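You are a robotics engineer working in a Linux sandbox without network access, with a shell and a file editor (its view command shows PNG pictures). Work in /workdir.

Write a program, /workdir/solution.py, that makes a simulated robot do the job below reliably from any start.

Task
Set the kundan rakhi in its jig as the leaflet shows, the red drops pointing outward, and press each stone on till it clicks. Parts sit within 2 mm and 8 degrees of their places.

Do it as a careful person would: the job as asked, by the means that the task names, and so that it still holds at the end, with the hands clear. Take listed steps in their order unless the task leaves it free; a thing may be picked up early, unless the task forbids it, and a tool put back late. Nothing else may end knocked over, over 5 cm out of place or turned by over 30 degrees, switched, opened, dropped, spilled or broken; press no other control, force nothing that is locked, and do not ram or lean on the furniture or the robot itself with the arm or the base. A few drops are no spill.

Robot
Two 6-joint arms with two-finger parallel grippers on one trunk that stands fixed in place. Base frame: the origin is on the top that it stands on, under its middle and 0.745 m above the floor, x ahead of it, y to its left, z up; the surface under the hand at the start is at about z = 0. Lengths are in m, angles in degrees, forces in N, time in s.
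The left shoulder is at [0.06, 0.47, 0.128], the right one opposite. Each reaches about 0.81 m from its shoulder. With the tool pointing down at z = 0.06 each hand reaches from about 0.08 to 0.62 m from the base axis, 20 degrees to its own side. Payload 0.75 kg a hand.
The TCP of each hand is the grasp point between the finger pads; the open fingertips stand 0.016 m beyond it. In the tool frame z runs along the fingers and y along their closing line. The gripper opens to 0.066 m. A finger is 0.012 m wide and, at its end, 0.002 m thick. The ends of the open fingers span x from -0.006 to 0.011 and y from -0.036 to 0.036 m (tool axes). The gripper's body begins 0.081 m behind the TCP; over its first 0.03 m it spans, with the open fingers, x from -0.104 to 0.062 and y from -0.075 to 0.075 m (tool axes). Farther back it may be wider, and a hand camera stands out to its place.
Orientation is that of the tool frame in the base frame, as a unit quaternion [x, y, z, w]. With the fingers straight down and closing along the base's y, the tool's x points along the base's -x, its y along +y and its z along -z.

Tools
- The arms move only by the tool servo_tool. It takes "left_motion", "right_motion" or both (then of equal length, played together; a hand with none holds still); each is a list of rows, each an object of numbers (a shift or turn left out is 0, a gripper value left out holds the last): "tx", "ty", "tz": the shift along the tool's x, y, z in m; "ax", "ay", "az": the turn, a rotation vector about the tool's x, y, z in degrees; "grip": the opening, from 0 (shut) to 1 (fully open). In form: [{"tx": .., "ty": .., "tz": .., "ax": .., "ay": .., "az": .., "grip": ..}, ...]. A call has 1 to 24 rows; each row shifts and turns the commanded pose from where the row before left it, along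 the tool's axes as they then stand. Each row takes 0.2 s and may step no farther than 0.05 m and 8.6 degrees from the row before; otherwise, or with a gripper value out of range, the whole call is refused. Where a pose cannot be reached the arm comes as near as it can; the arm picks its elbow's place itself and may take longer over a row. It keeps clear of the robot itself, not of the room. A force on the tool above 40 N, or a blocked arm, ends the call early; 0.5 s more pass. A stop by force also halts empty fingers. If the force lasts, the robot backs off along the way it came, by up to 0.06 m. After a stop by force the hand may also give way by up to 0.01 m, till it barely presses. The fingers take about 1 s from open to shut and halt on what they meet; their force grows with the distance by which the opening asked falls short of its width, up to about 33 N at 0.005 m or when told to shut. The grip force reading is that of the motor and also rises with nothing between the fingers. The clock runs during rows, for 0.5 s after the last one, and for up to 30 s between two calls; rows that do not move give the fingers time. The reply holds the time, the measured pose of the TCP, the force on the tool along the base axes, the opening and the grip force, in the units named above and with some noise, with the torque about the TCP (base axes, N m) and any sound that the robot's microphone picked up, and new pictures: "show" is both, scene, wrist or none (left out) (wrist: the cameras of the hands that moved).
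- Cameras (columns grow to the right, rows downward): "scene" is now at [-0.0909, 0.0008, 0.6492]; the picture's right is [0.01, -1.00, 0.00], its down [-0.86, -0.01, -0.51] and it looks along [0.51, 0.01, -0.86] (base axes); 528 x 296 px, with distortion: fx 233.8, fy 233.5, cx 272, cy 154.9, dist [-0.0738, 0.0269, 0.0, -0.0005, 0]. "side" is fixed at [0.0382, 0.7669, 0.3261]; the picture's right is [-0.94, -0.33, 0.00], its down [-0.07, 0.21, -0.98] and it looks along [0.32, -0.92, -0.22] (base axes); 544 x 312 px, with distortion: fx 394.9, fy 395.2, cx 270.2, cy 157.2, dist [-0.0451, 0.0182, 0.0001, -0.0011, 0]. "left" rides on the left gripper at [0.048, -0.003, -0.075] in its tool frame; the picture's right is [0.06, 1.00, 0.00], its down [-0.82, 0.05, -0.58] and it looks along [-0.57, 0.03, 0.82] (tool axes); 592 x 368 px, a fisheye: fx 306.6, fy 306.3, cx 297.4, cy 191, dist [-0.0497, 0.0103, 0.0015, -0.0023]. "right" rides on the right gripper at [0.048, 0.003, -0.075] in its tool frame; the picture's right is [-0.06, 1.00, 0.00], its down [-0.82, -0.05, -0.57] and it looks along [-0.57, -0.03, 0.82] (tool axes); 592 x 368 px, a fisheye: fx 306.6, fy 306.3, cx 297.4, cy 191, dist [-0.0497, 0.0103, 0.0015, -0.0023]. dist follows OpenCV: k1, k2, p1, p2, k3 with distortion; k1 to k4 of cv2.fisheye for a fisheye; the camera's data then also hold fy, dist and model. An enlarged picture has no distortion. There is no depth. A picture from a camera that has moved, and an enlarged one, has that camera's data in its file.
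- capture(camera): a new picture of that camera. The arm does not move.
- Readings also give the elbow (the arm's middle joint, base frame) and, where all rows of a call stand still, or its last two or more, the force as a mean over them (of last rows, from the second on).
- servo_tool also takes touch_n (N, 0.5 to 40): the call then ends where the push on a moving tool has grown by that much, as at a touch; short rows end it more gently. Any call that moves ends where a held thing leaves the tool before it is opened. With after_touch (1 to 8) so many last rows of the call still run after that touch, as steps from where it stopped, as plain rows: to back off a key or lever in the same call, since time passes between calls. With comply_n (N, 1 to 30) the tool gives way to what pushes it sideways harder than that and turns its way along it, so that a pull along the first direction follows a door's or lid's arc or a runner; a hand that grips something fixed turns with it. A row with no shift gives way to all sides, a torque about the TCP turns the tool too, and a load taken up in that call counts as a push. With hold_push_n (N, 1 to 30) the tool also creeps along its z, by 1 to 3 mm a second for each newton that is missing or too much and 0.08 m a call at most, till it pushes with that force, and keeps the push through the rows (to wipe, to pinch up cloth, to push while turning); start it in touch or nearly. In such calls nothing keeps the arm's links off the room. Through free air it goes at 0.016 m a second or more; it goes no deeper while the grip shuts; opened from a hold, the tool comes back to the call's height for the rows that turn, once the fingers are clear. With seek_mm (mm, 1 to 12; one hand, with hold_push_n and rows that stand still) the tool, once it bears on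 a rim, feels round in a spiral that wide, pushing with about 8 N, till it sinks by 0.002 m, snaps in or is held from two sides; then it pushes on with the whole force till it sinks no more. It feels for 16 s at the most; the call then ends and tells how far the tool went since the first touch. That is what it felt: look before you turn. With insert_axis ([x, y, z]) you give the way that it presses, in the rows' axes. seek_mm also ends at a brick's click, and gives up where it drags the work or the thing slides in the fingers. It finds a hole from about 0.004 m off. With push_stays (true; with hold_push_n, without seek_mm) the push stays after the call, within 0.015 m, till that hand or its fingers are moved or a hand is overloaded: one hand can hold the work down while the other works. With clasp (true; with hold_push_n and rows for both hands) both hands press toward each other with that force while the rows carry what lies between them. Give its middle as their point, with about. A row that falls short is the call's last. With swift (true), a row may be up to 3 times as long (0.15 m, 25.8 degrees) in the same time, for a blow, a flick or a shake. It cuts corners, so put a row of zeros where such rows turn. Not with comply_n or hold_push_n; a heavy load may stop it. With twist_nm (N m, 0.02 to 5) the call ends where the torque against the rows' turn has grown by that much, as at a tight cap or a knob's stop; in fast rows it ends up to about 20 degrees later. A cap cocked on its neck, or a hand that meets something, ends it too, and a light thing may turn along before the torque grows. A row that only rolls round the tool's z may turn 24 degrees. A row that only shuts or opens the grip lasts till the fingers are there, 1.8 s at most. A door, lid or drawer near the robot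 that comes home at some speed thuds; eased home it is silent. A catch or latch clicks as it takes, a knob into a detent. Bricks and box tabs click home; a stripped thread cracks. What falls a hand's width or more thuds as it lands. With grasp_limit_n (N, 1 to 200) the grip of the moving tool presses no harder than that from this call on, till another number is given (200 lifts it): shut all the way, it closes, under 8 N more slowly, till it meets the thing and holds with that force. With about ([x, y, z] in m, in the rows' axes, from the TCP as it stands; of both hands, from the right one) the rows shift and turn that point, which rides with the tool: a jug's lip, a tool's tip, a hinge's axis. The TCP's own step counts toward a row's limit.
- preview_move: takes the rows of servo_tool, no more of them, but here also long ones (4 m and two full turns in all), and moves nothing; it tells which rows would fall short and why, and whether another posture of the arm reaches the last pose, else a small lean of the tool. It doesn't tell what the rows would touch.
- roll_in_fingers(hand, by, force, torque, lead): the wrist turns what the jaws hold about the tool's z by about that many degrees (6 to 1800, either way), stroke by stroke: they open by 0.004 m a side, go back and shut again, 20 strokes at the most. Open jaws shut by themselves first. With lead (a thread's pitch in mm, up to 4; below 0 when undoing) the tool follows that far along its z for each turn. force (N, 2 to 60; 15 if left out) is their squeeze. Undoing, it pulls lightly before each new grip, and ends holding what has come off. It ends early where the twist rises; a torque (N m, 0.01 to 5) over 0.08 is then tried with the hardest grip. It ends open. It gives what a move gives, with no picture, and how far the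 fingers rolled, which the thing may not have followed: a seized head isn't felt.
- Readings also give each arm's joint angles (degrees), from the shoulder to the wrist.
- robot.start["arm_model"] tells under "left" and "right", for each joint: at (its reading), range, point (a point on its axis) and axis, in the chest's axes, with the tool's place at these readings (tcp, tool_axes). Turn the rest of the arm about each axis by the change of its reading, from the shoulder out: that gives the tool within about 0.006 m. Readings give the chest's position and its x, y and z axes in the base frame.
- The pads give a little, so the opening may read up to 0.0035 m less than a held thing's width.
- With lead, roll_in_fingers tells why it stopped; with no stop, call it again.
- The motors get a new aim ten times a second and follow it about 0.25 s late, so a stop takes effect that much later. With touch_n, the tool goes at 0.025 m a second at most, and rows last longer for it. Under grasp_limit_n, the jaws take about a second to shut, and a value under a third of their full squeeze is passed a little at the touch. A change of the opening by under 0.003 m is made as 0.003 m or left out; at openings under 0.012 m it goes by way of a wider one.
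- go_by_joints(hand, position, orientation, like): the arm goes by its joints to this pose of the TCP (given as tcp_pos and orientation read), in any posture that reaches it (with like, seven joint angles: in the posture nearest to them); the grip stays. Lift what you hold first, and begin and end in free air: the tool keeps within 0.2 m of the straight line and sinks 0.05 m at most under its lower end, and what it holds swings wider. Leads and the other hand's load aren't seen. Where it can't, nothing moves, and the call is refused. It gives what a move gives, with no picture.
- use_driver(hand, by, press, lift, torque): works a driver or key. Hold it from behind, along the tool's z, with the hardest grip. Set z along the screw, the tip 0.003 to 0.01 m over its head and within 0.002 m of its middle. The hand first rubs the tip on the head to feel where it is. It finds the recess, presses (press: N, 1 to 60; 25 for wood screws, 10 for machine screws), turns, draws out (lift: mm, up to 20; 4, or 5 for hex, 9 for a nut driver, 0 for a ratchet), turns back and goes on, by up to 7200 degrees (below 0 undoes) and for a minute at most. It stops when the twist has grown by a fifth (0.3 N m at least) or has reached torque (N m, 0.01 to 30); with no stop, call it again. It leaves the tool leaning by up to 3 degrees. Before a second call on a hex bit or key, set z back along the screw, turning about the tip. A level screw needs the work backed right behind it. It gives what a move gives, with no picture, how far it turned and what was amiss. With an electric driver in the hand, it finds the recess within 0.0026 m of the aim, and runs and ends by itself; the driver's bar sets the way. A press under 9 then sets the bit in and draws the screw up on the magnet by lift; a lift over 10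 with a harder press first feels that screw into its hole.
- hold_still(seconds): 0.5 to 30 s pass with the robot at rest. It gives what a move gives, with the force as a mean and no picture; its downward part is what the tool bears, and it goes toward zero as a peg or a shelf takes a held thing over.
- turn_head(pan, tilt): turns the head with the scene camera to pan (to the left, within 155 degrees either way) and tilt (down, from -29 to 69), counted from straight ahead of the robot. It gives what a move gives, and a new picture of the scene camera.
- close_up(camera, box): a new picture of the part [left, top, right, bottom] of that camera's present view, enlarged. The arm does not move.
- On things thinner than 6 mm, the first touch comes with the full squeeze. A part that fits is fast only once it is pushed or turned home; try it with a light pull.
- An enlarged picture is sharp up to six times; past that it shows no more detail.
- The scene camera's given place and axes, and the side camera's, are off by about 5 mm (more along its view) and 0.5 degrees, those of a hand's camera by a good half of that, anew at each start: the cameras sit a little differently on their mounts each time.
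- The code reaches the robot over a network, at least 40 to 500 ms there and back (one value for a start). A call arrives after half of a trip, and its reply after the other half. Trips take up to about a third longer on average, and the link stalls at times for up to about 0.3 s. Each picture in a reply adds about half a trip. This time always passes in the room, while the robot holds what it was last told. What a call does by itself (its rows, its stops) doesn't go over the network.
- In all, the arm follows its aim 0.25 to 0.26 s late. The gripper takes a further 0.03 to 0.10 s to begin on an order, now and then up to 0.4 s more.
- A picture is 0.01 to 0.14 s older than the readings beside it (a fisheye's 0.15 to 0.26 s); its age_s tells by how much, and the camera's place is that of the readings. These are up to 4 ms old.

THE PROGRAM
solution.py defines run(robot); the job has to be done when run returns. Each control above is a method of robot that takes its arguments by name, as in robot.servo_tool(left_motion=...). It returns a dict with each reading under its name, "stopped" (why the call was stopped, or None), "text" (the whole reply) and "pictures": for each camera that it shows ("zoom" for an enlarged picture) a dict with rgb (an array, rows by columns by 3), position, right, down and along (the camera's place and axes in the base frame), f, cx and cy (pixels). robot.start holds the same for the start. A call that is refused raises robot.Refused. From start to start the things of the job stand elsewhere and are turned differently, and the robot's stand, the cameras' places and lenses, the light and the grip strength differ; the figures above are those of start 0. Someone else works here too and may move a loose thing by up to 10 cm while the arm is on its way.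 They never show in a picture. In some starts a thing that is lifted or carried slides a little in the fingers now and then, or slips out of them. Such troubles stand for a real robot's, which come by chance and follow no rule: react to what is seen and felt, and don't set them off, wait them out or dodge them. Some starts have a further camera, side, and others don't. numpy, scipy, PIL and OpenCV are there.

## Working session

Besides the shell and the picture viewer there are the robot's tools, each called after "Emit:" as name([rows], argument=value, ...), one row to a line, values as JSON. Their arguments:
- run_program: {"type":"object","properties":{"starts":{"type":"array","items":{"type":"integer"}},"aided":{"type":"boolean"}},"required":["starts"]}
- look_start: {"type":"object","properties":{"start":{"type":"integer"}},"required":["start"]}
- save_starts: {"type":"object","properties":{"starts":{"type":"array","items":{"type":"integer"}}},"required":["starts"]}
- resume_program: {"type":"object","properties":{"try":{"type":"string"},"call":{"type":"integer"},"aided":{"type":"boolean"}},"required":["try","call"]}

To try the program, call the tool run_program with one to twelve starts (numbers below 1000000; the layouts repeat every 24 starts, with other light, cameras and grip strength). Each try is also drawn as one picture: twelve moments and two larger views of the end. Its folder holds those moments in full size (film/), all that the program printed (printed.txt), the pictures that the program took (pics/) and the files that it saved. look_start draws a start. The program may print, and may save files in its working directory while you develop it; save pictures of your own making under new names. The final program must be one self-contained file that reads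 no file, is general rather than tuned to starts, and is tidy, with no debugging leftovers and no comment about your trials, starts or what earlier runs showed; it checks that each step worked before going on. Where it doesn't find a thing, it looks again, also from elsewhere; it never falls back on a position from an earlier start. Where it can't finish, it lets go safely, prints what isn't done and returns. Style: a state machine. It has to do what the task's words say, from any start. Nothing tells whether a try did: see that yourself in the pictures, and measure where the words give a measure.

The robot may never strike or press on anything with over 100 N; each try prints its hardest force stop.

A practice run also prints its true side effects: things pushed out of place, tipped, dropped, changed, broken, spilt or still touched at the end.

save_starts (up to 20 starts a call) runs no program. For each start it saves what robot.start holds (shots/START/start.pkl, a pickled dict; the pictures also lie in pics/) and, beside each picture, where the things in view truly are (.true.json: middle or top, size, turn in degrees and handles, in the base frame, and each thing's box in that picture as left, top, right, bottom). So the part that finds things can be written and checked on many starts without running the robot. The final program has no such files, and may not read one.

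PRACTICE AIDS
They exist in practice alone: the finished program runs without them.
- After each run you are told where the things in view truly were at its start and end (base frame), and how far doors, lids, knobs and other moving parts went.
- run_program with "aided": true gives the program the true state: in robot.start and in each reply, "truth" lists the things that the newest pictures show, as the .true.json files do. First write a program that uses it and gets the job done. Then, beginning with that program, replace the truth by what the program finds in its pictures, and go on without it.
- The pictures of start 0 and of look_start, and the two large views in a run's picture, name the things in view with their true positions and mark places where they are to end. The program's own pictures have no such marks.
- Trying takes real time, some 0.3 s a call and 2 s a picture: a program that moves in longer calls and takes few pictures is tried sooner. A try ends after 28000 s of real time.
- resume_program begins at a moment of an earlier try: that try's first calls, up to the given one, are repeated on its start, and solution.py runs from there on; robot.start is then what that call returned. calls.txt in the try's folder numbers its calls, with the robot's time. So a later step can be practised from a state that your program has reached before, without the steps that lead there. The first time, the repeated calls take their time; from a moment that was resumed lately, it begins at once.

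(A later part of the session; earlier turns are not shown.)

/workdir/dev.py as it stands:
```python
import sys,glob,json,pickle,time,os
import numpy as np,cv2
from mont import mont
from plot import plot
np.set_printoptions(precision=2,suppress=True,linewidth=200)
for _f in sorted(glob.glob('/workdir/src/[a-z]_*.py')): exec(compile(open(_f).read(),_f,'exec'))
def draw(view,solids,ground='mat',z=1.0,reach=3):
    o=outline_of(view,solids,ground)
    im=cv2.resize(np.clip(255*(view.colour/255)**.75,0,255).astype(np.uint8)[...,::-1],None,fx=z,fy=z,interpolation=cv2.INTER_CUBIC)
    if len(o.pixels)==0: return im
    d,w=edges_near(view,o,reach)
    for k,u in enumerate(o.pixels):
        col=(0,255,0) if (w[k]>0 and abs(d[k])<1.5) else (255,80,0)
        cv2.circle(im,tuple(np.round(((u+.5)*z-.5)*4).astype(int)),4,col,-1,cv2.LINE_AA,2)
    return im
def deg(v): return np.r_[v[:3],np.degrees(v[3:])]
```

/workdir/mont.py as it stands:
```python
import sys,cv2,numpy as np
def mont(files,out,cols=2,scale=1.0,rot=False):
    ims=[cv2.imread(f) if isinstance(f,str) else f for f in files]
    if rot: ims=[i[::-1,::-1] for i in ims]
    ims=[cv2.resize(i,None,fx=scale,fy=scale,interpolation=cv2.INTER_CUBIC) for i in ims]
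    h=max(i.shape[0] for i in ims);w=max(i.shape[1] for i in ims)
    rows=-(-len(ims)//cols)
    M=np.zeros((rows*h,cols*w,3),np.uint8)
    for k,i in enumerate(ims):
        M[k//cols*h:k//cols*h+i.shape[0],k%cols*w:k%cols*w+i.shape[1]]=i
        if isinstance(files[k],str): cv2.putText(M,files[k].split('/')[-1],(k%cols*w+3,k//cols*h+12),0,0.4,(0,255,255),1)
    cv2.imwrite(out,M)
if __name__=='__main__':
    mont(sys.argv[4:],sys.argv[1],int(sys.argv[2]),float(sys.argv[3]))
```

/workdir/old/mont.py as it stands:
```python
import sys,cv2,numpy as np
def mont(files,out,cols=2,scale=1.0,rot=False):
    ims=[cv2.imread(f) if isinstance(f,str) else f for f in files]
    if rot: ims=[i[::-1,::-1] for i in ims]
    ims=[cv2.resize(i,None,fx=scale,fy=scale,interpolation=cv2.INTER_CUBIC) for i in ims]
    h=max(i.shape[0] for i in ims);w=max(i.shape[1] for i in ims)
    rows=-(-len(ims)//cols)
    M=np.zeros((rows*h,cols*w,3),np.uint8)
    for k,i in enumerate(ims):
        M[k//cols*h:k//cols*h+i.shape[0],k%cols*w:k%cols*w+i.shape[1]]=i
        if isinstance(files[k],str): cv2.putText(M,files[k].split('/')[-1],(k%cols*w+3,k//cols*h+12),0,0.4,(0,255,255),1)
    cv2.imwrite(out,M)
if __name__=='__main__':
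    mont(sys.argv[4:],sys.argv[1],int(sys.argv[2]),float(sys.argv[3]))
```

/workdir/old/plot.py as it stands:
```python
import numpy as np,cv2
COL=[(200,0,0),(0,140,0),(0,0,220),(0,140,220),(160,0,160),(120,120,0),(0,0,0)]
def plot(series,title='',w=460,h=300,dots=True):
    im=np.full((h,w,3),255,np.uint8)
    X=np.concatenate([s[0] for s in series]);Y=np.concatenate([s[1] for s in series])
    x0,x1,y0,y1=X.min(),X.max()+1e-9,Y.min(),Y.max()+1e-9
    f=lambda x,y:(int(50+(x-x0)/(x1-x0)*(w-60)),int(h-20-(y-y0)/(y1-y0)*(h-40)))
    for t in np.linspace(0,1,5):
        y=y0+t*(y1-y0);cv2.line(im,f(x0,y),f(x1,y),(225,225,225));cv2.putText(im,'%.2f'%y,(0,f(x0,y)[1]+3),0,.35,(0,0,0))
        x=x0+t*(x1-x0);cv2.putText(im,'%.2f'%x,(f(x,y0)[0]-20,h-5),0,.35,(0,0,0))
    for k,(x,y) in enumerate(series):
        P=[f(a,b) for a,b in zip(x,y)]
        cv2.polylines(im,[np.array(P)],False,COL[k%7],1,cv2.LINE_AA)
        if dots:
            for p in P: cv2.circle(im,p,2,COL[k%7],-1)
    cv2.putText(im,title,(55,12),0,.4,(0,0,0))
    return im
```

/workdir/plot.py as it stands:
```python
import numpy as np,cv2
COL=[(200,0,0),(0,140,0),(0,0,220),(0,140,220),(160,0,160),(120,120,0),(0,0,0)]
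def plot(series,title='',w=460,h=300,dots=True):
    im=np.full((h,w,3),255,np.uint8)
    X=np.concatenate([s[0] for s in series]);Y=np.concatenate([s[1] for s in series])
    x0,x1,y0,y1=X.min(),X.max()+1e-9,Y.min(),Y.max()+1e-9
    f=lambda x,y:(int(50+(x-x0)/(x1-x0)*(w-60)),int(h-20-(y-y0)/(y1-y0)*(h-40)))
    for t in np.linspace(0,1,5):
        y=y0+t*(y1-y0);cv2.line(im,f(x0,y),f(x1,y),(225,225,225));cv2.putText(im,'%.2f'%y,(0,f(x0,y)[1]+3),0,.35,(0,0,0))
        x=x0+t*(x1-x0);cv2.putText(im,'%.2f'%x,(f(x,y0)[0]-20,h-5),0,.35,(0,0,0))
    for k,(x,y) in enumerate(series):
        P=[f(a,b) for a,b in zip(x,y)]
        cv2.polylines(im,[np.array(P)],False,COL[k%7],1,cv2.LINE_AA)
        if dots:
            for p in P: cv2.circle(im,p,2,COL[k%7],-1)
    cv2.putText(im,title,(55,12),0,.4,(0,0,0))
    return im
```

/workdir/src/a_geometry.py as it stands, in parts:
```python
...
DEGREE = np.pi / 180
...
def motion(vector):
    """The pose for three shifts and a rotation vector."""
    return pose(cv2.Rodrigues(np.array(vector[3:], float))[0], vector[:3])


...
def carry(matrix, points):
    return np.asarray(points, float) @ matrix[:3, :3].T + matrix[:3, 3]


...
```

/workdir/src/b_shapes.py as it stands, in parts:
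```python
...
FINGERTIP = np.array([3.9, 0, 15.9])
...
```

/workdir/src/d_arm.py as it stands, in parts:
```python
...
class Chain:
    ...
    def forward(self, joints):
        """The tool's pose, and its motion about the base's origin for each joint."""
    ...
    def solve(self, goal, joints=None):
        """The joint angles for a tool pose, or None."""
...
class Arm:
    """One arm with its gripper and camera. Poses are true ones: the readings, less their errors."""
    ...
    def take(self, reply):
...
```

```bash
cd /workdir; cat runs/010_start9/notes.txt | cut -c1-220
```

```text
[2 5s] 31 candidates
[5 9s] view 0 [ 1.13  8.18 -0.94  1.62  1.43  1.12] 0.84 257
[8 13s] fingers [ 0.69 -0.47 -0.43 -0.18  0.03  0.08] 0.76 104
[11 16s] fingers [-0.02  0.   -0.86 -0.12 -0.01  0.84] 0.72 198
[15 26s] view 1 [-0.25 -0.6  -0.12  0.29 -0.46 -0.13] 0.87 257
[17 29s] view 2 [ 0.74  0.29  0.36  0.02 -0.22 -0.02] 0.94 276
[19 32s] view 3 [ 0.05 -0.7   0.68 -0.07  0.47 -0.01] 0.83 242
[21 36s] view 4 [ 0.29 -0.35 -0.75 -0.28  0.24 -0.23] 0.86 251
[24 44s] view 5 [ 0.28  0.04  0.52 -0.11  0.2   0.12] 0.99 291
[26 46s] view 6 [ 0.06  0.04 -0.05 -0.33  0.25 -0.18] 0.69 207
[26 46s] left offsets [ 0.76  0.21 -0.16 -0.57 -1.89 -0.84] mount [-0.07 -0.87  0.73 -0.37  0.27 -0.19] B [300.46  12.37  25.17  -0.     0.    -0.36]
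[28 52s] 26 candidates
[31 57s] view 0 [-4.15  6.68 10.41  1.83  2.46 -2.99] 0.8 223
[34 60s] fingers [-2.44 -1.89 -2.38 -0.06  0.05  0.17] 0.6 68
[37 64s] fingers [ 2.48 -0.58 -5.86  0.03 -0.07 -0.27] 0.78 222
[41 72s] view 1 [-1.09 -0.47 -1.59  0.09 -1.39 -0.13] 0.89 264
[43 75s] view 2 [ 0.38 -0.3  -0.4  -0.06 -0.   -0.01] 0.89 262
[45 78s] view 3 [ 0.5   1.74  1.44 -0.26 -0.06  0.12] 0.71 203
[47 83s] view 4 [ 0.28  0.27  0.15  0.23  0.11 -0.4 ] 0.77 220
[49 87s] view 5 [ 0.38 -0.35 -0.53  0.68 -0.2   0.14] 0.85 252
[51 90s] view 6 [-0.11 -0.3   0.55  0.66 -0.48 -0.  ] 0.94 278
[51 90s] right offsets [ 0.4   0.12  0.4  -2.73  0.65 -2.05] mount [ 2.41 -5.84  4.46 -0.23 -0.08  0.2 ] B [297.63  10.79  24.9    0.     0.    -0.49]
[56 100s] part crystal [ 1.11 -5.65 -0.   -0.04 -0.03 -0.53] [386.11 139.35  20.  ] 0.56 556
[58 102s]   settle True 1 [-0.47 -0.05 -0.78] [ 0.23 -0.08  0.06]
[59 102s] part crystal [-0.34 -0.21 -0.14 -0.22 -0.57  0.06] [385.77 139.14  19.86] 0.63 780
[63 106s]   settle True 4 [-0.16 -0.36  0.16] [ 0.11 -0.08 -0.36]
[64 108s] closed {'F': [9.0, -8.9, -0.3], 'w': 42.9, 'g': 32.2, 'stop': None, 'extra': []}
[65 108s] gripped [ 0.69 -0.12  1.11 -0.01 -0.52  0.38] 0.61
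[66 109s] lifted {'F': [1.0, -0.6, -5.1], 'w': 42.9, 'g': 33.0, 'stop': None, 'extra': []}
[67 109s] in hand [ 0.71 -0.06  1.18  0.68 -0.1   0.46] 0.7
[71 114s] backing [-0.43  0.17 -0.   -0.11 -0.12  0.16] 0.84 183
[75 118s]   settle True 4 [-0.27 -0.05  0.5 ] [ 0.13  0.36 -0.02]
[76 118s] backing [-0.04  0.32  0.02 -0.13 -0.17  0.18] 0.87 195
[90 131s]   settle False 14 [ 2.87 -3.79  3.75] [-0.69 -0.41 -0.04]
[91 132s]   push 0 [ 5.11 -0.71  9.36 -0.26 -0.93 -0.04] {'F': [3.0, -5.3, -4.0], 'w': 42.9, 'g': 32.5, 'stop': None, 'extra': []}
[92 133s]   push 1 [ 5.06 -0.47  9.26 -0.11 -0.99 -0.15] {'F': [2.5, -5.5, -2.2], 'w': 42.9, 'g': 32.7, 'stop': None, 'extra': []}
[93 134s]   push 2 [ 4.94  0.28  9.27  0.04 -1.06 -0.15] {'F': [1.0, -1.0, -2.0], 'w': 42.9, 'g': 33.0, 'stop': None, 'extra': []}
[94 135s]   push 3 [ 5.69 -0.04  9.38 -0.03 -1.21 -0.04] {'F': [4.3, -8.7, -0.6], 'w': 42.9, 'g': 32.7, 'stop': None, 'extra': []}
[95 136s]   push 4 [ 5.61 -0.25  9.38 -0.03 -1.21 -0.04] {'F': [3.7, -4.8, 0.7], 'w': 42.9, 'g': 33.0, 'stop': None, 'extra': []}
[96 137s]   push 5 [ 4.71  1.13  9.26  0.35 -0.93 -0.05] {'F': [-2.5, 3.8, -0.7], 'w': 42.9, 'g': 33.3, 'stop': None, 'extra': []}
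[97 138s]   push 6 [ 4.49  1.06  9.36  0.35 -0.93 -0.05] {'F': [-0.4, 0.7, 0.6], 'w': 42.9, 'g': 32.6, 'stop': None, 'extra': []}
[98 138s] in hand [ 0.44 -0.1   1.58  0.43 -0.75  0.48] 0.58
[99 140s] opened {'F': [-5.0, 10.7, -1.5], 'w': 47.9, 'g': 0.0, 'stop': None, 'extra': []}
[102 143s] seated [ 3.21  0.26  3.04  0.13  3.39 -1.5 ] 0.58
[106 148s] part chain [ 3.34 -4.33 -1.95 -0.04 -0.22 -0.46] [306.34 215.67  18.05] 0.57 237
[113 155s]   settle True 6 [-0.56  0.06 -0.66] [ 0.08  0.29 -0.44]
[114 155s] part chain [ 0.36  0.24 -0.66  0.32  1.13  0.28] [306.7  215.92  17.39] 0.59 313
[116 157s]   settle True 2 [ 0.36  0.39 -0.32] [ 0.19  0.3  -0.17]
[117 159s] closed {'F': [-3.9, 2.5, 0.5], 'w': 33.3, 'g': 32.7, 'stop': None, 'extra': []}
[118 159s] gripped [-0.84  0.04  0.8   0.57  1.42  0.54] 0.63
[119 160s] lifted {'F': [-1.1, 0.0, -4.8], 'w': 33.3, 'g': 33.2, 'stop': None, 'extra': []}
[120 160s] in hand [-0.75 -0.15  0.78 -0.44  0.62  0.05] 0.54
[124 165s] backing [-0.59  0.98 -0.88 -0.09 -0.14  0.2 ] 0.41 239
[138 178s]   settle False 14 [1.05 0.89 0.53] [ 0.32 -0.38  0.01]
[139 178s] backing [-0.72  0.8   0.23 -0.18 -0.18  0.14] 0.45 232
[146 184s]   settle True 7 [ 0.12  0.15 -0.69] [0.08 0.21 0.07]
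[147 185s]   push 0 [-0.18  0.28  4.61 -0.25  0.27  0.33] {'F': [3.6, -7.3, -1.2], 'w': 33.3, 'g': 32.8, 'stop': None, 'extra': []}
[148 186s]   push 1 [-0.32  0.29  4.61 -0.25  0.27  0.33] {'F': [6.2, -11.4, 1.4], 'w': 33.3, 'g': 33.1, 'stop': None, 'extra': []}
[149 187s]   push 2 [-1.28  0.36  4.11 -0.19  0.42  0.58] {'F': [1.9, -4.1, -0.8], 'w': 33.3, 'g': 32.7, 'stop': None, 'extra': []}
[150 188s]   push 3 [-1.35  0.43  3.71 -0.19  0.42  0.58] {'F': [6.1, -10.8, 2.7], 'w': 33.3, 'g': 32.9, 'stop': None, 'extra': []}
[151 189s]   push 4 [-2.42  0.75  3.79 -0.07  0.72  0.69] {'F': [-1.7, 3.1, 1.8], 'w': 33.3, 'g': 33.7, 'stop': None, 'extra': []}
[152 190s]   push 5 [-2.42  0.76  3.79 -0.07  0.72  0.59] {'F': [2.7, -7.3, 4.9], 'w': 33.3, 'g': 33.5, 'stop': None, 'extra': []}
[153 191s]   push 6 [-2.47  0.81  3.6  -0.17  0.67  0.59] {'F': [3.4, -6.7, 5.3], 'w': 33.3, 'g': 33.3, 'stop': None, 'extra': []}
[154 191s] in hand [-0.58 -0.88  0.77 -0.28  0.75  0.11] 0.47
[155 194s] opened {'F': [2.6, -5.3, 2.8], 'w': 39.3, 'g': 0.6, 'stop': None, 'extra': []}
[158 198s] seated [-1.34 -0.19 -0.44 -2.   -2.41  0.03] 0.62
[162 202s] part ruby [ 3.05 -5.48 -0.77  0.06 -0.33 -0.44] [388.05 214.52  19.23] 0.59 503
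[165 206s]   settle True 2 [ 0.09 -0.76 -0.74] [ 0.32 -0.17 -0.43]
[166 206s] part ruby [-0.5   0.16 -0.5   0.19 -0.39  0.06] [387.55 214.68  18.73] 0.46 566
[178 216s]   settle True 12 [-0.56  0.12  0.16] [-0.02  0.06 -0.15]
[179 218s] closed {'F': [9.0, -6.2, 0.0], 'w': 24.8, 'g': 33.0, 'stop': None, 'extra': []}
[180 218s] gripped [ 0.84 -0.06 -0.26  0.4  -0.61  0.27] 0.46
[181 219s] lifted {'F': [-0.1, -0.2, -6.0], 'w': 24.8, 'g': 33.2, 'stop': None, 'extra': []}
[182 219s] in hand [ 0.93 -0.1  -0.29 -0.01 -1.66  0.13] 0.48
[186 224s] backing [-1.38  0.25  0.11 -0.03 -0.18  0.47] 0.39 238
[191 229s]   settle True 5 [-0.12  0.56 -0.28] [ 0.26  0.02 -0.17]
[192 229s] backing [-1.16  0.34  0.31  0.11  0.01  0.6 ] 0.45 251
[200 236s]   settle True 8 [-0.    0.35 -0.15] [-0.09 -0.21 -0.05]
[201 237s]   push 0 [-0.11 -0.03  5.45  0.08 -0.21 -0.31] {'F': [-5.1, 10.4, 4.5], 'w': 24.8, 'g': 32.9, 'stop': None, 'extra': []}
[202 238s]   push 1 [-0.05 -0.02  4.53  0.11  0.05 -0.26] {'F': [-5.2, 10.5, 3.9], 'w': 24.8, 'g': 32.7, 'stop': None, 'extra': []}
[203 239s]   push 2 [ 0.69 -0.02  4.03  0.15 -0.06 -0.31] {'F': [0.1, -1.6, 6.8], 'w': 24.8, 'g': 33.0, 'stop': None, 'extra': []}
[204 240s]   push 3 [ 0.47 -0.09  3.73  0.15 -0.06 -0.31] {'F': [-2.6, 1.1, 8.8], 'w': 24.8, 'g': 33.3, 'stop': None, 'extra': []}
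[205 241s]   push 4 [ 0.61 -0.09  3.03  0.15 -0.06 -0.31] {'F': [-4.0, 6.0, 9.7], 'w': 24.8, 'g': 33.0, 'stop': None, 'extra': []}
[206 243s]   push 5 [ 0.68 -0.17  3.03  0.15 -0.06 -0.31] {'F': [1.4, -2.7, 12.1], 'w': 24.8, 'g': 32.9, 'stop': None, 'extra': []}
[207 244s]   push 6 [ 0.82 -0.17  2.73  0.15 -0.06 -0.27] {'F': [-3.8, 6.0, 11.5], 'w': 24.8, 'g': 32.7, 'stop': None, 'extra': []}
[208 244s] in hand [ 0.9  -0.08  0.17 -0.79  1.12  0.18] 0.33
[209 246s] opened {'F': [-1.5, 0.4, 8.9], 'w': 30.0, 'g': 1.3, 'stop': None, 'extra': []}
[212 250s] seated [ 1.18  1.14  0.32 -4.15 -0.23 -0.69] 0.19
[216 254s] part tile [ 0.65 -4.43  1.59  0.08  0.   -0.43] [315.65 142.57  21.59] 0.73 408
[218 256s]   settle True 1 [ 0.18 -0.05 -0.59] [ 0.03 -0.07 -0.31]
[219 256s] part tile [-0.01 -0.09 -0.69  0.   -0.7   0.02] [315.63 142.47  20.91] 0.55 460
[226 263s]   settle True 7 [-0.03  0.43  0.09] [-0.08 -0.06 -0.46]
[227 264s] closed {'F': [7.3, -8.5, 0.4], 'w': 15.8, 'g': 32.8, 'stop': None, 'extra': []}
[228 264s] gripped [-1.05 -0.27  0.23 -0.01  0.83  0.07] 0.48
[229 266s] lifted {'F': [1.1, 0.2, -5.6], 'w': 15.8, 'g': 33.6, 'stop': None, 'extra': []}
[230 266s] in hand [-1.1  -0.29  0.4  -0.33  0.83 -0.06] 0.49
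[234 271s] backing [-0.42  0.71 -0.08  0.07  0.02  0.4 ] 0.56 417
[235 272s]   settle True 1 [ 0.14  0.67 -0.65] [0.03 0.52 0.19]
[236 272s] backing [-0.5   1.06 -0.05  0.18 -0.04  0.34] 0.54 366
[240 276s]   settle True 4 [-0.08  0.29 -0.28] [0.32 0.03 0.03]
[241 277s]   push 0 [-0.49 -0.62  7.61 -0.13  0.48 -0.12] {'F': [-6.4, 9.7, 0.2], 'w': 15.8, 'g': 33.4, 'stop': None, 'extra': []}
[242 278s]   push 1 [-0.15 -0.65  7.52 -0.3   0.29 -0.23] {'F': [-1.3, 1.8, 2.4], 'w': 15.8, 'g': 32.4, 'stop': None, 'extra': []}
[243 279s]   push 2 [-0.11 -0.9   7.22 -0.35  0.39  0.03] {'F': [-2.7, 5.8, 3.5], 'w': 15.8, 'g': 33.0, 'stop': None, 'extra': []}
[244 280s]   push 3 [-0.04 -0.68  6.42 -0.34  0.39  0.03] {'F': [-2.0, 2.6, 5.2], 'w': 15.8, 'g': 33.4, 'stop': None, 'extra': []}
[245 281s]   push 4 [-0.59 -0.28  5.31 -0.18  0.58  0.03] {'F': [-2.2, 3.8, 6.3], 'w': 15.8, 'g': 32.9, 'stop': None, 'extra': []}
[246 282s]   push 5 [-0.38 -0.64  4.61 -0.18  0.58  0.03] {'F': [-4.5, 5.9, 8.5], 'w': 15.8, 'g': 32.9, 'stop': None, 'extra': []}
[247 284s]   push 6 [-0.36 -0.55  4.2  -0.12  0.73  0.03] {'F': [-4.7, 8.6, 7.8], 'w': 15.8, 'g': 32.4, 'stop': None, 'extra': []}
[248 284s] in hand [-1.26  0.01  0.91  0.54  1.25  0.68] 0.49
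[249 286s] opened {'F': [-4.3, 5.4, -1.3], 'w': 21.1, 'g': 0.0, 'stop': None, 'extra': []}
[252 290s] seated [ 2.34  0.83 -1.41 -3.54 -2.45  1.4 ] 0.45
[257 299s] part white [-2.81 -5.27 -1.85  0.2  -0.22 -0.5 ] [ 358.19 -180.27   18.15] 0.85 213
[262 304s]   settle True 4 [0.4  0.08 0.72] [ 0.12 -0.16 -0.12]
[263 304s] part white [ 0.31  0.4  -0.22  0.36 -0.01 -0.31] [ 358.51 -179.87   17.93] 0.77 251
[268 308s]   settle True 5 [ 0.19 -0.4   0.14] [ 0.38  0.11 -0.39]
[269 310s] closed {'F': [-4.7, -4.2, 1.4], 'w': 9.2, 'g': 33.1, 'stop': None, 'extra': []}
[270 310s] gripped [-1.47  0.03 -0.49 -0.7  -0.08  0.23] 0.78
[271 311s] lifted {'F': [0.4, 0.5, -5.9], 'w': 9.2, 'g': 32.8, 'stop': None, 'extra': []}
[272 311s] in hand [-1.44  0.02 -0.59 -0.64 -0.07  0.38] 0.8
[276 316s] backing [-0.1   0.16 -0.61 -0.35 -0.09  0.3 ] 0.48 457
[280 319s]   settle True 4 [-0.32 -0.39 -0.4 ] [-0.   -0.03  0.19]
[281 319s] backing [ 0.55 -0.07 -0.12 -0.15  0.06  0.24] 0.55 468
[291 329s]   settle True 10 [ 0.08  0.04 -0.68] [-0.11  0.09 -0.2 ]
[292 330s]   push 0 [ 0.93  0.85  4.6   0.12 -0.15 -0.42] {'F': [-2.2, -6.6, -0.3], 'w': 9.2, 'g': 32.6, 'stop': None, 'extra': []}
[293 331s]   push 1 [ 0.2   0.49  3.61  0.01 -0.03 -0.3 ] {'F': [1.0, 2.3, 3.7], 'w': 9.2, 'g': 33.2, 'stop': None, 'extra': []}
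[294 332s]   push 2 [-0.07  0.17  1.85 -0.33  0.2  -0.31] {'F': [0.6, 0.2, 6.0], 'w': 9.2, 'g': 32.7, 'stop': None, 'extra': []}
[295 333s]   push 3 [-0.37  0.26  0.45 -0.33  0.2  -0.29] {'F': [4.0, 8.5, 10.0], 'w': 9.2, 'g': 32.8, 'stop': None, 'extra': ['heard: snap']}
[296 334s]   push 4 [-0.38  0.26  0.35 -0.33  0.2  -0.29] {'F': [-2.2, -2.6, 9.3], 'w': 9.2, 'g': 33.2, 'stop': None, 'extra': []}
[297 335s]   push 5 [-0.38  0.25  0.35 -0.33  0.2  -0.18] {'F': [3.1, 7.8, 13.6], 'w': 9.2, 'g': 33.5, 'stop': None, 'extra': []}
[298 336s]   push 6 [-0.33  0.28  0.25 -0.33  0.09 -0.41] {'F': [-0.2, 1.1, 13.5], 'w': 9.2, 'g': 33.1, 'stop': None, 'extra': []}
[299 337s]   push 7 [-0.45  0.28  0.14 -0.22  0.09 -0.17] {'F': [-1.4, -1.6, 14.8], 'w': 9.2, 'g': 33.4, 'stop': None, 'extra': []}
[300 338s]   push 8 [-0.5   0.16  0.06 -0.33 -0.03 -0.17] {'F': [-1.4, -0.5, 18.3], 'w': 9.2, 'g': 32.8, 'stop': None, 'extra': []}
[301 339s]   push 9 [-0.42 -0.03 -0.03 -0.33 -0.26 -0.17] {'F': [-2.3, -3.4, 18.2], 'w': 9.2, 'g': 33.2, 'stop': None, 'extra': []}
[302 341s]   push 10 [-0.68 -0.72 -0.11 -0.56 -0.02 -0.17] {'F': [-0.8, 0.0, 24.0], 'w': 9.2, 'g': 32.3, 'stop': None, 'extra': []}
[303 342s]   push 11 [-0.64 -0.62 -0.41 -0.56 -0.14 -0.06] {'F': [-3.2, -4.6, 25.0], 'w': 9.2, 'g': 33.3, 'stop': None, 'extra': []}
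[304 343s]   push 12 [-0.68 -0.72 -0.51 -0.56 -0.02 -0.17] {'F': [-3.0, -4.0, 26.1], 'w': 9.2, 'g': 33.3, 'stop': None, 'extra': []}
[305 344s]   push 13 [-0.79 -0.65 -0.89 -0.68 -0.26 -0.06] {'F': [-4.1, -5.5, 28.8], 'w': 9.2, 'g': 33.4, 'stop': None, 'extra': []}
[306 345s]   push 14 [-0.8  -0.54 -1.39 -0.68 -0.26 -0.17] {'F': [1.4, 4.2, 32.6], 'w': 9.2, 'g': 33.4, 'stop': None, 'extra': []}
[307 346s]   push 15 [-0.91 -0.85 -2.39 -0.67 -0.25 -0.16] {'F': [1.5, 4.0, 33.3], 'w': 9.2, 'g': 32.9, 'stop': None, 'extra': []}
[308 346s] in hand [-1.68 -0.07  1.32 -1.13  1.5   0.29] 0.54
[309 348s]   relaxed [-0.77 -1.11 -1.9  -0.56 -0.37 -0.15] {'F': [-1.8, -5.2, 2.1], 'w': 9.2, 'g': 33.1, 'stop': None, 'extra': []}
[310 349s] opened {'F': [-0.3, -0.8, 2.4], 'w': 15.5, 'g': 0.3, 'stop': None, 'extra': []}
[313 352s] seated [-1.73 -1.04  3.17  0.02 -1.02 -0.66] 0.68
[317 357s] part drop [-4.79 -5.25 -2.81  0.26 -0.56 -0.97] [ 403.21 -100.25   17.19] 0.69 209
[322 362s]   settle True 4 [-0.43  0.24 -0.67] [ 0.04 -0.02 -0.64]
[323 362s] part drop [ 0.04 -0.27  1.17  0.29 -0.6   0.15] [ 403.25 -100.52   18.35] 0.75 287
[337 374s]   settle False 14 [1.87 0.61 2.55] [ 0.16 -0.11 -0.3 ]
[338 376s] closed {'F': [-0.1, -0.5, 0.3], 'w': 8.9, 'g': 33.3, 'stop': None, 'extra': []}
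[339 376s] gripped [-3.37 -0.01 -3.52 -0.57  0.29  2.04] 0.69
[340 377s] lifted {'F': [0.3, 1.2, -5.6], 'w': 8.9, 'g': 33.0, 'stop': None, 'extra': []}
[341 377s] in hand [-1.45 -1.48 -1.57 -1.1   0.33  0.64] 0.16
[345 382s] backing [-0.35 -0.57  0.51  0.8  -0.35  0.51] 0.6 773
[359 395s]   settle False 14 [1.48 2.28 3.07] [ 0.5  -0.17  0.09]
[360 395s] backing [-0.5   1.15  0.84  0.59  0.3   0.57] 0.57 712
[374 408s]   settle False 14 [-0.06  0.11  0.38] [ 0.19 -0.04  0.06]
[375 409s]   push 0 [-0.17  0.79  5.87  0.37  0.19  0.17] {'F': [-2.3, -3.9, 7.2], 'w': 8.9, 'g': 32.5, 'stop': None, 'extra': []}
[376 410s]   push 1 [-0.03  1.42  5.66  0.21  0.26  0.41] {'F': [-7.2, -11.2, 8.1], 'w': 8.9, 'g': 33.5, 'stop': None, 'extra': []}
[377 411s]   push 2 [-0.03  1.7   5.66  0.21  0.26  0.41] {'F': [-2.6, -4.2, 10.7], 'w': 8.9, 'g': 32.7, 'stop': None, 'extra': []}
[378 412s]   push 3 [0.09 1.78 5.48 0.15 0.11 0.3 ] {'F': [-5.8, -9.4, 10.6], 'w': 8.9, 'g': 32.8, 'stop': None, 'extra': []}
[379 413s]   push 4 [0.3  1.43 4.88 0.15 0.11 0.16] {'F': [-2.9, -3.9, 12.2], 'w': 8.9, 'g': 33.4, 'stop': None, 'extra': []}
[380 414s]   push 5 [0.74 1.55 4.69 0.05 0.07 0.05] {'F': [-3.3, -4.9, 14.3], 'w': 8.9, 'g': 32.6, 'stop': None, 'extra': []}
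[381 415s]   push 6 [1.51 1.88 3.89 0.04 0.07 0.05] {'F': [-3.8, -7.8, 16.6], 'w': 8.9, 'g': 32.6, 'stop': None, 'extra': []}
[382 416s]   push 7 [ 2.19  1.54  1.51 -0.28 -0.06  0.16] {'F': [0.6, -0.1, 17.4], 'w': 9.2, 'g': 32.6, 'stop': None, 'extra': ['heard: snap']}
[383 418s]   push 8 [ 2.17  1.71  1.3  -0.17 -0.01  0.06] {'F': [3.7, 5.4, 23.8], 'w': 8.9, 'g': 33.0, 'stop': None, 'extra': []}
[384 419s]   push 9 [ 2.14  1.67  1.31 -0.13 -0.12  0.06] {'F': [1.3, 2.3, 24.2], 'w': 8.9, 'g': 33.1, 'stop': None, 'extra': []}
[385 420s]   push 10 [ 2.17  1.7   1.22 -0.08 -0.23  0.06] {'F': [-0.9, -2.6, 27.2], 'w': 8.9, 'g': 33.5, 'stop': None, 'extra': []}
[386 421s]   push 11 [ 2.1   1.77  1.22 -0.08 -0.23  0.06] {'F': [2.4, 3.7, 29.1], 'w': 8.9, 'g': 32.6, 'stop': None, 'extra': []}
[387 422s]   push 12 [ 2.1   1.77  1.12 -0.08 -0.23  0.06] {'F': [1.1, 2.1, 32.8], 'w': 8.9, 'g': 32.8, 'stop': None, 'extra': []}
[388 423s]   push 13 [ 2.1   1.78  1.12 -0.08 -0.22 -0.09] {'F': [3.8, 5.5, 36.1], 'w': 8.9, 'g': 32.5, 'stop': None, 'extra': []}
[389 424s]   push 14 [ 2.03  1.7   1.02 -0.08 -0.23  0.06] {'F': [-1.8, -2.7, 36.5], 'w': 8.9, 'g': 32.7, 'stop': None, 'extra': []}
[390 425s]   push 15 [ 2.35  1.59  1.51 -0.13 -0.12  0.16] {'F': [0.9, 0.9, 4.2], 'w': 8.9, 'g': 32.8, 'stop': 'stopped in row 2 (right hand): the force on the tool passed its limit at 45 N (the readings are from after t
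[391 425s] in hand [-3.51  0.07 -2.7  -0.95 -1.09  3.51] 0.44
[392 427s]   relaxed [-2.09 15.56 43.09  5.28  1.47  0.25] {'F': [3.3, 3.0, -5.0], 'w': 8.9, 'g': 33.0, 'stop': None, 'extra': ['stops so far: 1, the hardest at 45 N']}
[393 428s] opened {'F': [2.4, 4.7, -3.6], 'w': 14.9, 'g': 0.1, 'stop': None, 'extra': ['stops so far: 1, the hardest at 45 N']}
[396 431s] seated [-2.31  1.14 -0.33  0.7  -0.62  0.53] 0.06
[399 435s] part green [-2.08 -4.76 -1.49  0.27  0.17 -0.25] [314.92 -99.76  18.51] 0.86 215
[407 443s]   settle True 7 [ 0.33 -0.3   0.57] [-0.17 -0.12  0.07]
[408 443s] part green [-0.15 -0.12  0.08  0.33  0.18 -0.29] [314.77 -99.88  18.59] 0.82 267
[413 447s]   settle True 5 [-0.03 -0.28 -0.2 ] [-0.04  0.03  0.37]
[414 449s] closed {'F': [-0.3, -0.6, 0.2], 'w': 9.2, 'g': 33.0, 'stop': None, 'extra': ['stops so far: 1, the hardest at 45 N']}
[415 449s] gripped [-0.25  0.13 -0.07  0.37  0.43 -0.87] 0.75
[416 450s] lifted {'F': [1.4, 2.0, -5.1], 'w': 9.2, 'g': 32.8, 'stop': None, 'extra': ['stops so far: 1, the hardest at 45 N']}
[417 450s] in hand [-0.29  0.15  0.03  0.33  0.41 -0.9 ] 0.78
[421 456s] backing [3.01 1.11 0.58 0.03 0.05 0.28] 0.1 119
[422 458s]   settle True 1 [-0.21 -0.27 -0.4 ] [-0.31 -0.21  0.07]
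[423 458s] backing [ 0.53 -2.45 -0.43  0.03 -0.01  0.26] 0.1 120
[437 470s]   settle False 14 [-4.31 -5.59 -6.45] [-1.18  0.39  0.11]
[438 471s]   push 0 [ 6.05 -4.36 -1.67 -0.47 -0.94  0.12] {'F': [6.4, 11.8, 0.6], 'w': 9.2, 'g': 32.6, 'stop': None, 'extra': ['stops so far: 1, the hardest at 45 N']}
[439 472s]   push 1 [ 7.17 -4.81 -1.66 -0.64 -1.27  0.52] {'F': [-0.5, -0.4, -2.2], 'w': 9.2, 'g': 32.7, 'stop': None, 'extra': ['stops so far: 1, the hardest at 45 N']}
[440 473s]   push 2 [ 7.17 -4.81 -1.66 -0.64 -1.27  0.52] {'F': [0.2, 3.0, -1.1], 'w': 9.2, 'g': 33.2, 'stop': None, 'extra': ['stops so far: 1, the hardest at 45 N']}
[441 474s]   push 3 [ 7.17 -4.81 -1.66 -0.64 -1.27  0.52] {'F': [2.8, 3.9, 0.0], 'w': 9.2, 'g': 33.5, 'stop': None, 'extra': ['stops so far: 1, the hardest at 45 N']}
[442 476s]   push 4 [ 8.02 -5.69 -1.65 -0.64 -1.43  0.52] {'F': [-2.5, -4.5, 0.1], 'w': 9.2, 'g': 33.0, 'stop': None, 'extra': ['stops so far: 1, the hardest at 45 N']}
[443 477s]   push 5 [ 8.02 -5.69 -1.65 -0.64 -1.43  0.52] {'F': [0.8, 0.7, 1.9], 'w': 9.2, 'g': 32.9, 'stop': None, 'extra': ['stops so far: 1, the hardest at 45 N']}
[444 478s]   push 6 [ 7.99 -5.67 -1.75 -0.56 -1.34  0.52] {'F': [3.7, 6.0, 10.4], 'w': 9.2, 'g': 33.1, 'stop': None, 'extra': ['stops so far: 1, the hardest at 45 N']}
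[445 479s]   push 7 [ 7.89 -5.67 -1.75 -0.56 -1.34  0.52] {'F': [1.7, 2.9, 11.7], 'w': 9.2, 'g': 32.5, 'stop': None, 'extra': ['stops so far: 1, the hardest at 45 N']}
[446 480s]   push 8 [ 7.79 -5.67 -1.85 -0.56 -1.34  0.52] {'F': [1.1, 1.6, 11.2], 'w': 9.2, 'g': 32.8, 'stop': None, 'extra': ['stops so far: 1, the hardest at 45 N']}
[447 481s]   push 9 [ 7.79 -5.67 -1.85 -0.56 -1.34  0.52] {'F': [1.0, 0.4, 13.4], 'w': 9.2, 'g': 33.2, 'stop': None, 'extra': ['stops so far: 1, the hardest at 45 N']}
[448 482s]   push 10 [ 7.79 -5.67 -1.95 -0.56 -1.34  0.52] {'F': [1.4, 1.5, 17.8], 'w': 9.2, 'g': 32.4, 'stop': None, 'extra': ['stops so far: 1, the hardest at 45 N']}
[449 483s]   push 11 [ 7.79 -5.67 -2.05 -0.56 -1.34  0.52] {'F': [0.1, 0.7, 19.5], 'w': 9.2, 'g': 32.7, 'stop': None, 'extra': ['stops so far: 1, the hardest at 45 N']}
[450 484s]   push 12 [ 7.8  -5.73 -2.03 -0.48 -1.42  0.52] {'F': [-1.0, -1.8, 22.4], 'w': 9.2, 'g': 32.9, 'stop': None, 'extra': ['stops so far: 1, the hardest at 45 N']}
[451 485s]   push 13 [ 7.8  -5.73 -2.13 -0.48 -1.42  0.52] {'F': [2.7, 3.7, 24.1], 'w': 9.2, 'g': 33.0, 'stop': None, 'extra': ['stops so far: 1, the hardest at 45 N']}
[452 486s]   push 14 [ 7.8  -5.73 -2.13 -0.48 -1.42  0.52] {'F': [0.2, 1.3, 27.3], 'w': 9.2, 'g': 33.1, 'stop': None, 'extra': ['stops so far: 1, the hardest at 45 N']}
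[453 487s]   push 15 [ 7.8  -5.64 -2.23 -0.48 -1.42  0.52] {'F': [0.3, 0.0, 30.4], 'w': 9.2, 'g': 32.8, 'stop': None, 'extra': ['stops so far: 1, the hardest at 45 N']}
[454 487s] in hand [-0.25  0.13 -0.15  0.86  2.18 -1.01] 0.77
[455 489s]   relaxed [ 7.97 -5.51 -1.76 -0.65 -1.26  0.52] {'F': [1.3, 0.9, 1.3], 'w': 9.2, 'g': 32.8, 'stop': None, 'extra': ['stops so far: 1, the hardest at 45 N']}
[456 490s] opened {'F': [2.3, 4.8, -1.8], 'w': 15.2, 'g': 0.0, 'stop': None, 'extra': ['stops so far: 1, the hardest at 45 N']}
[459 493s] seated [ 1.61  3.33  1.04 -1.19  0.71  0.09] 0.05
```

View /workdir/runs/010_start9/film.png

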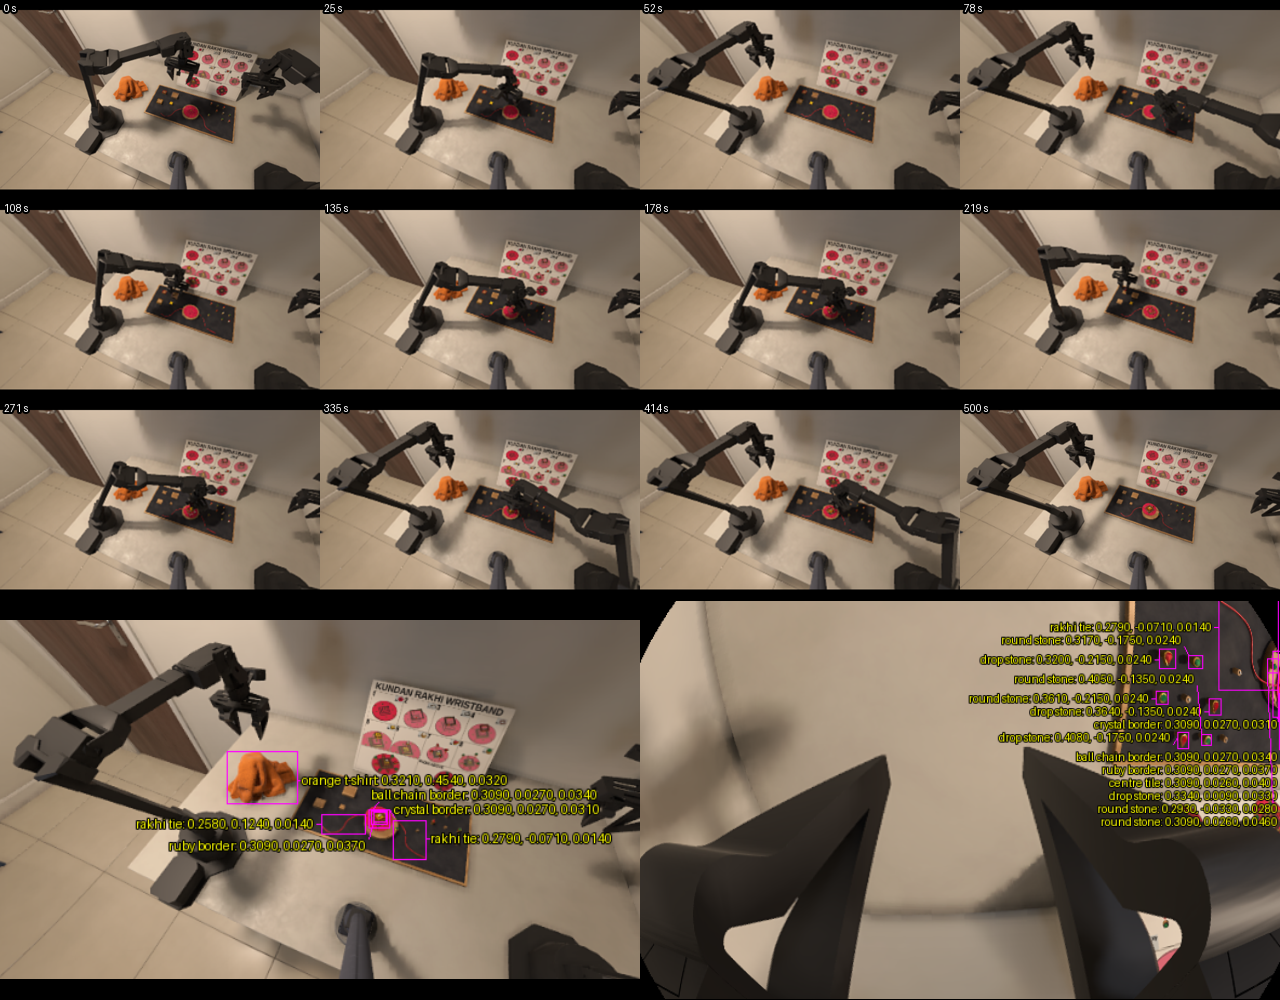

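```bash
cd /workdir && cat > an6.py <<'EOF'
from dev import *
run,side,a,b=sys.argv[1],sys.argv[2],int(sys.argv[3]),int(sys.argv[4])
log=pickle.load(open(f'runs/{run}/log.pkl','rb'))
class R: start=log[0][2]
A=Arm(R,side)
last=None
for k in range(a-3,b):
    n,kw,r,_=log[k]
    if n!='servo_tool': continue
    q0=A.joints;T0=A.tool;A.take(r)
    if k<a: continue
    T=T0
    for row in kw[side+'_motion']: T=T@motion([row.get(x,0)*1e3 for x in('tx','ty','tz')]+[row.get(x,0)*DEGREE for x in('ax','ay','az')])
    dc=A.chain.solve(T,q0)-q0
    print(k,'dcmd',np.degrees(dc),'dq',np.degrees(A.joints-q0),'dp',carry(A.tool,FINGERTIP)-carry(T0,FINGERTIP),r[side+'_wrist_force'])
EOF
python3 an6.py 010_start9 left 71 91;echo; python3 an6.py 010_start9 right 322 338; grep -n "stopped in" -r runs/010_start9/notes.txt | cut -c150-600
```

```text
72 dcmd [ 0.49  0.48  0.55 -0.35 -0.87  0.97] dq [-0.01  0.35  0.81  0.01 -1.17  0.43] dp [-0.12  0.28 -7.3 ] [1.3, -2.4, 4.0]
73 dcmd [ 0.2   0.13 -1.18 -0.06  0.59  0.24] dq [ 0.38  0.45 -0.72 -0.21  0.73  0.59] dp [-2.22 -1.47 -0.37] [-6.1, 11.4, -0.9]
74 dcmd [-0.49 -1.72  1.33  0.46 -0.72 -0.66] dq [-0.09 -0.08  0.76  0.11 -0.91 -0.14] dp [ 0.21  0.53 -3.11] [7.9, -13.8, -2.0]
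75 dcmd [-0.09 -0.24 -1.22  0.04  0.77 -0.22] dq [-0.17 -0.06 -0.74  0.3   1.   -0.37] dp [0.41 0.01 4.32] [0.6, -0.9, -4.8]
77 dcmd [ 0.33 -0.02  1.56 -0.55 -1.26  0.43] dq [-0.03 -0.06  0.45 -0.03 -0.8   0.07] dp [ 0.76 -0.5  -1.83] [8.3, -13.3, -1.3]
78 dcmd [ 0.08  1.86  0.21 -0.23 -0.15  0.06] dq [ 0.15 -0.08  0.87 -0.42 -0.76  0.14] dp [-0.6   1.47 -3.71] [2.0, -3.6, 3.4]
79 dcmd [-0.39  0.15 -1.56  0.5   0.9  -0.38] dq [-0.03  0.33 -1.02 -0.19  0.84  0.03] dp [ 1.62 -0.94  2.21] [-6.9, 11.5, -0.9]
80 dcmd [-0.06 -1.58  1.26  0.68 -0.54 -0.11] dq [-0.15  0.02  0.39  0.81 -0.15 -0.11] dp [-2.14  0.44 -1.96] [6.9, -14.0, -1.3]
81 dcmd [ 0.39 -0.2  -0.01 -0.73 -0.09 -0.01] dq [-0.03 -0.1   0.23  0.01 -0.29 -0.29] dp [ 0.23  0.07 -0.31] [5.2, -7.7, -3.3]
82 dcmd [ 0.11 -0.1  -1.15 -0.45  0.51  0.6 ] dq [ 0.1  -0.17 -0.31 -0.74  0.32  0.3 ] dp [1.89 0.26 2.97] [0.8, -0.1, -5.5]
83 dcmd [ 0.03  1.47  0.97  0.59 -0.42 -0.01] dq [ 0.01  0.05 -0.1   0.01  0.05  0.63] dp [-0.03 -0.33  0.1 ] [0.4, -0.5, 2.8]
84 dcmd [ 0.    0.01  1.08  0.27 -0.17 -0.93] dq [ 0.03 -0.08  0.65  0.38 -0.28 -0.95] dp [-2.49  1.16 -2.47] [4.0, -6.0, 5.8]
85 dcmd [-0.02  0.1  -1.39 -0.4   0.42  0.61] dq [-0.03  0.02 -0.12  0.07  0.19 -0.15] dp [-0.02  0.12  0.41] [-6.7, 12.3, -1.2]
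86 dcmd [ 0.01  0.07 -0.36 -0.17 -0.37  0.77] dq [ 0.02  0.04 -0.49 -0.2   0.16  1.21] dp [ 1.33 -1.4   1.97] [-6.3, 11.4, -0.8]
87 dcmd [-0.01  0.03  1.02  0.34 -0.53 -1.05] dq [ 0.    0.11 -0.06  0.04 -0.52 -0.78] dp [ 0.89 -1.88 -0.73] [1.5, -2.3, 3.6]
88 dcmd [-0.01 -1.48  0.2  -0.01  0.57  0.34] dq [ 0.03 -0.04  0.33 -0.05  0.2   0.05] dp [-1.25  2.02 -1.17] [6.6, -11.0, -1.6]
89 dcmd [-0.26 -0.04 -1.04  0.05  0.08 -0.01] dq [-0.07  0.    0.17  0.32  0.03 -0.05] dp [-0.9   0.6  -0.78] [-0.3, -0.4, -4.2]
90 dcmd [ 0.03 -0.04 -1.2  -0.57  0.05  0.04] dq [-0.05  0.1  -1.3  -0.31  0.11 -0.06] dp [ 4.32 -4.62  5.41] [-0.1, -0.8, -4.0]

322 dcmd [-0.34 -0.05 -1.54  0.31  0.92  0.89] dq [ 0.   -0.08 -0.46  0.06  0.43  1.27] dp [0.52 1.02 3.  ] [0.6, 0.4, -5.4]
324 dcmd [-0.    2.16  1.49 -0.31 -1.44 -1.15] dq [-0.14  0.17  0.56 -0.06 -0.77 -1.3 ] dp [ 0.82 -1.38 -4.31] [-0.7, -1.5, 2.4]
325 dcmd [ 0.28  0.42  0.02  0.34 -0.36  0.75] dq [ 0.04  0.42  0.2   0.   -0.63  0.47] dp [ 0.11  0.63 -4.7 ] [1.4, 0.3, 2.3]
326 dcmd [ 0.03  0.01 -1.08  0.04  0.57 -0.03] dq [ 0.05  0.4  -1.05  0.01  1.13  0.09] dp [0.1  0.91 1.62] [-8.3, -9.4, -0.1]
327 dcmd [-0.02 -1.79  1.76  0.03 -1.15 -0.3 ] dq [ 0.09 -0.05  1.25  0.1  -1.29 -0.  ] dp [-2.1  -0.67 -5.7 ] [10.1, 10.0, -1.8]
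328 dcmd [-0.31 -0.34 -1.28 -0.38  0.73 -0.11] dq [-0.15 -0.5  -0.37  0.05  0.31 -0.25] dp [2.1  0.52 6.28] [0.3, 1.3, -5.4]
329 dcmd [ 0.35  1.56 -0.01 -0.11  0.12  0.44] dq [ 0.12  0.02 -0.03 -0.01 -0.15  0.12] dp [-0.27  1.23 -0.01] [-3.3, -2.7, 0.6]
330 dcmd [-0.38  0.14  0.03 -0.11  0.57  0.02] dq [-0.06  0.09 -0.23 -0.4   0.88  0.56] dp [-0.17 -2.89  0.21] [-8.9, -8.3, -0.7]
331 dcmd [-0.02  0.05  1.14  0.59 -0.9  -0.83] dq [-0.06  0.07  0.37  0.18 -0.43 -0.59] dp [-0.44 -0.3  -2.39] [1.8, 0.4, 2.4]
332 dcmd [ 0.32 -0.02 -1.02  0.1  -0.17  0.37] dq [ 0.02 -0.13  0.33  0.24 -0.61  0.03] dp [-0.16  1.23 -0.4 ] [-4.5, -6.0, 1.8]
333 dcmd [ 0.02  1.51 -1.36 -0.44  0.75  0.03] dq [ 0.1   1.46 -1.55 -0.06  0.65  0.03] dp [ 1.7   2.87 -5.38] [-8.8, -8.6, -0.2]
334 dcmd [-0.39 -2.75  1.99 -0.07 -0.49 -0.  ] dq [-0.23 -1.01  1.29 -0.   -0.44 -0.02] dp [-0.86 -3.95  2.59] [10.2, 10.8, -2.9]
335 dcmd [ 0.44 -0.35 -1.08 -0.07  0.53  0.02] dq [ 0.33 -0.37 -0.31 -0.21  0.19  0.07] dp [-0.48  2.64  4.77] [0.9, 0.1, -6.1]
336 dcmd [-0.47  0.02  1.02  0.43  0.04 -0.36] dq [-0.21  0.02  0.31  0.21  0.16 -0.4 ] dp [-0.73 -2.47 -1.67] [10.0, 11.1, -2.6]
337 dcmd [ 0.34 -0.   -1.08 -0.37 -0.43  0.65] dq [-0.08  0.02 -0.74 -0.04  0.22  0.53] dp [2.8  1.73 3.48] [2.6, 0.6, -3.6]
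e force on the tool passed its limit at 45 N (the readings are from after the stop); the commanded pose is now the measured one', 'extra': ['stops so far: 1, the hardest at 45 N', 'stopped in row 2 (right hand): the force on the tool passed its limit at 45 N (the readings are from after the stop); the commanded pose is now the measured one']}
```

```bash
cd /workdir && cat > an7.py <<'EOF'
from dev import *
log=pickle.load(open('runs/008_start5/log.pkl','rb'))
side='right'
class R: start=log[0][2]
A=Arm(R,side)
for back in(150,200,230):
  rows=[]
  for _,kw,r,n in log:
    if n and n[0]=='sweep' and n[1]==side:
        A.take(r);T,Jm=A.chain.forward(A.joints);p=carry(T,(0,0,-back));F=np.array(r[side+'_wrist_force']);M=np.array(r[side+'_moment'])*1e3
        tau=-Jm.T@np.r_[F,M+np.cross(p,F)]/1e3
        rows.append(np.r_[np.degrees(n[2]),np.degrees(A.joints),tau])
  D=np.array(rows)[1:];ims=[];x=np.arange(len(D))
  print(back,D[:24,12:].mean(0),D[:24,12:].std(0),D[40:,12:].mean(0),D[40:,12:].std(0))
  if back==200:
    for j,kp in enumerate((43,150,150,10,37,10)):
        e=D[:,j]-D[:,6+j]
        ims.append(plot([(x,e),(x,np.degrees(D[:,12+j]/kp))],'joint %d cmd-q (blue), torque/kp (green)'%j,690,300))
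    mont(ims,'/tmp/a.png',2)
EOF
python3 an7.py
```

```text
150 [ 0.14  0.65 -1.5   0.09 -0.38  0.03] [0.2  0.19 0.18 0.04 0.04 0.02] [-0.03 -1.86  1.31 -0.09  0.51 -0.03] [0.32 0.15 0.34 0.03 0.05 0.02]
200 [ 0.14  1.14 -1.02  0.07  0.1   0.03] [0.2  0.22 0.14 0.03 0.07 0.02] [-0.01 -2.48  0.69 -0.09 -0.11 -0.03] [0.32 0.17 0.26 0.02 0.1  0.02]
230 [ 0.14  1.43 -0.73  0.06  0.39  0.03] [0.2  0.24 0.12 0.03 0.1  0.02] [-0.01 -2.85  0.32 -0.09 -0.47 -0.03] [0.32 0.2  0.21 0.03 0.14 0.02]
```

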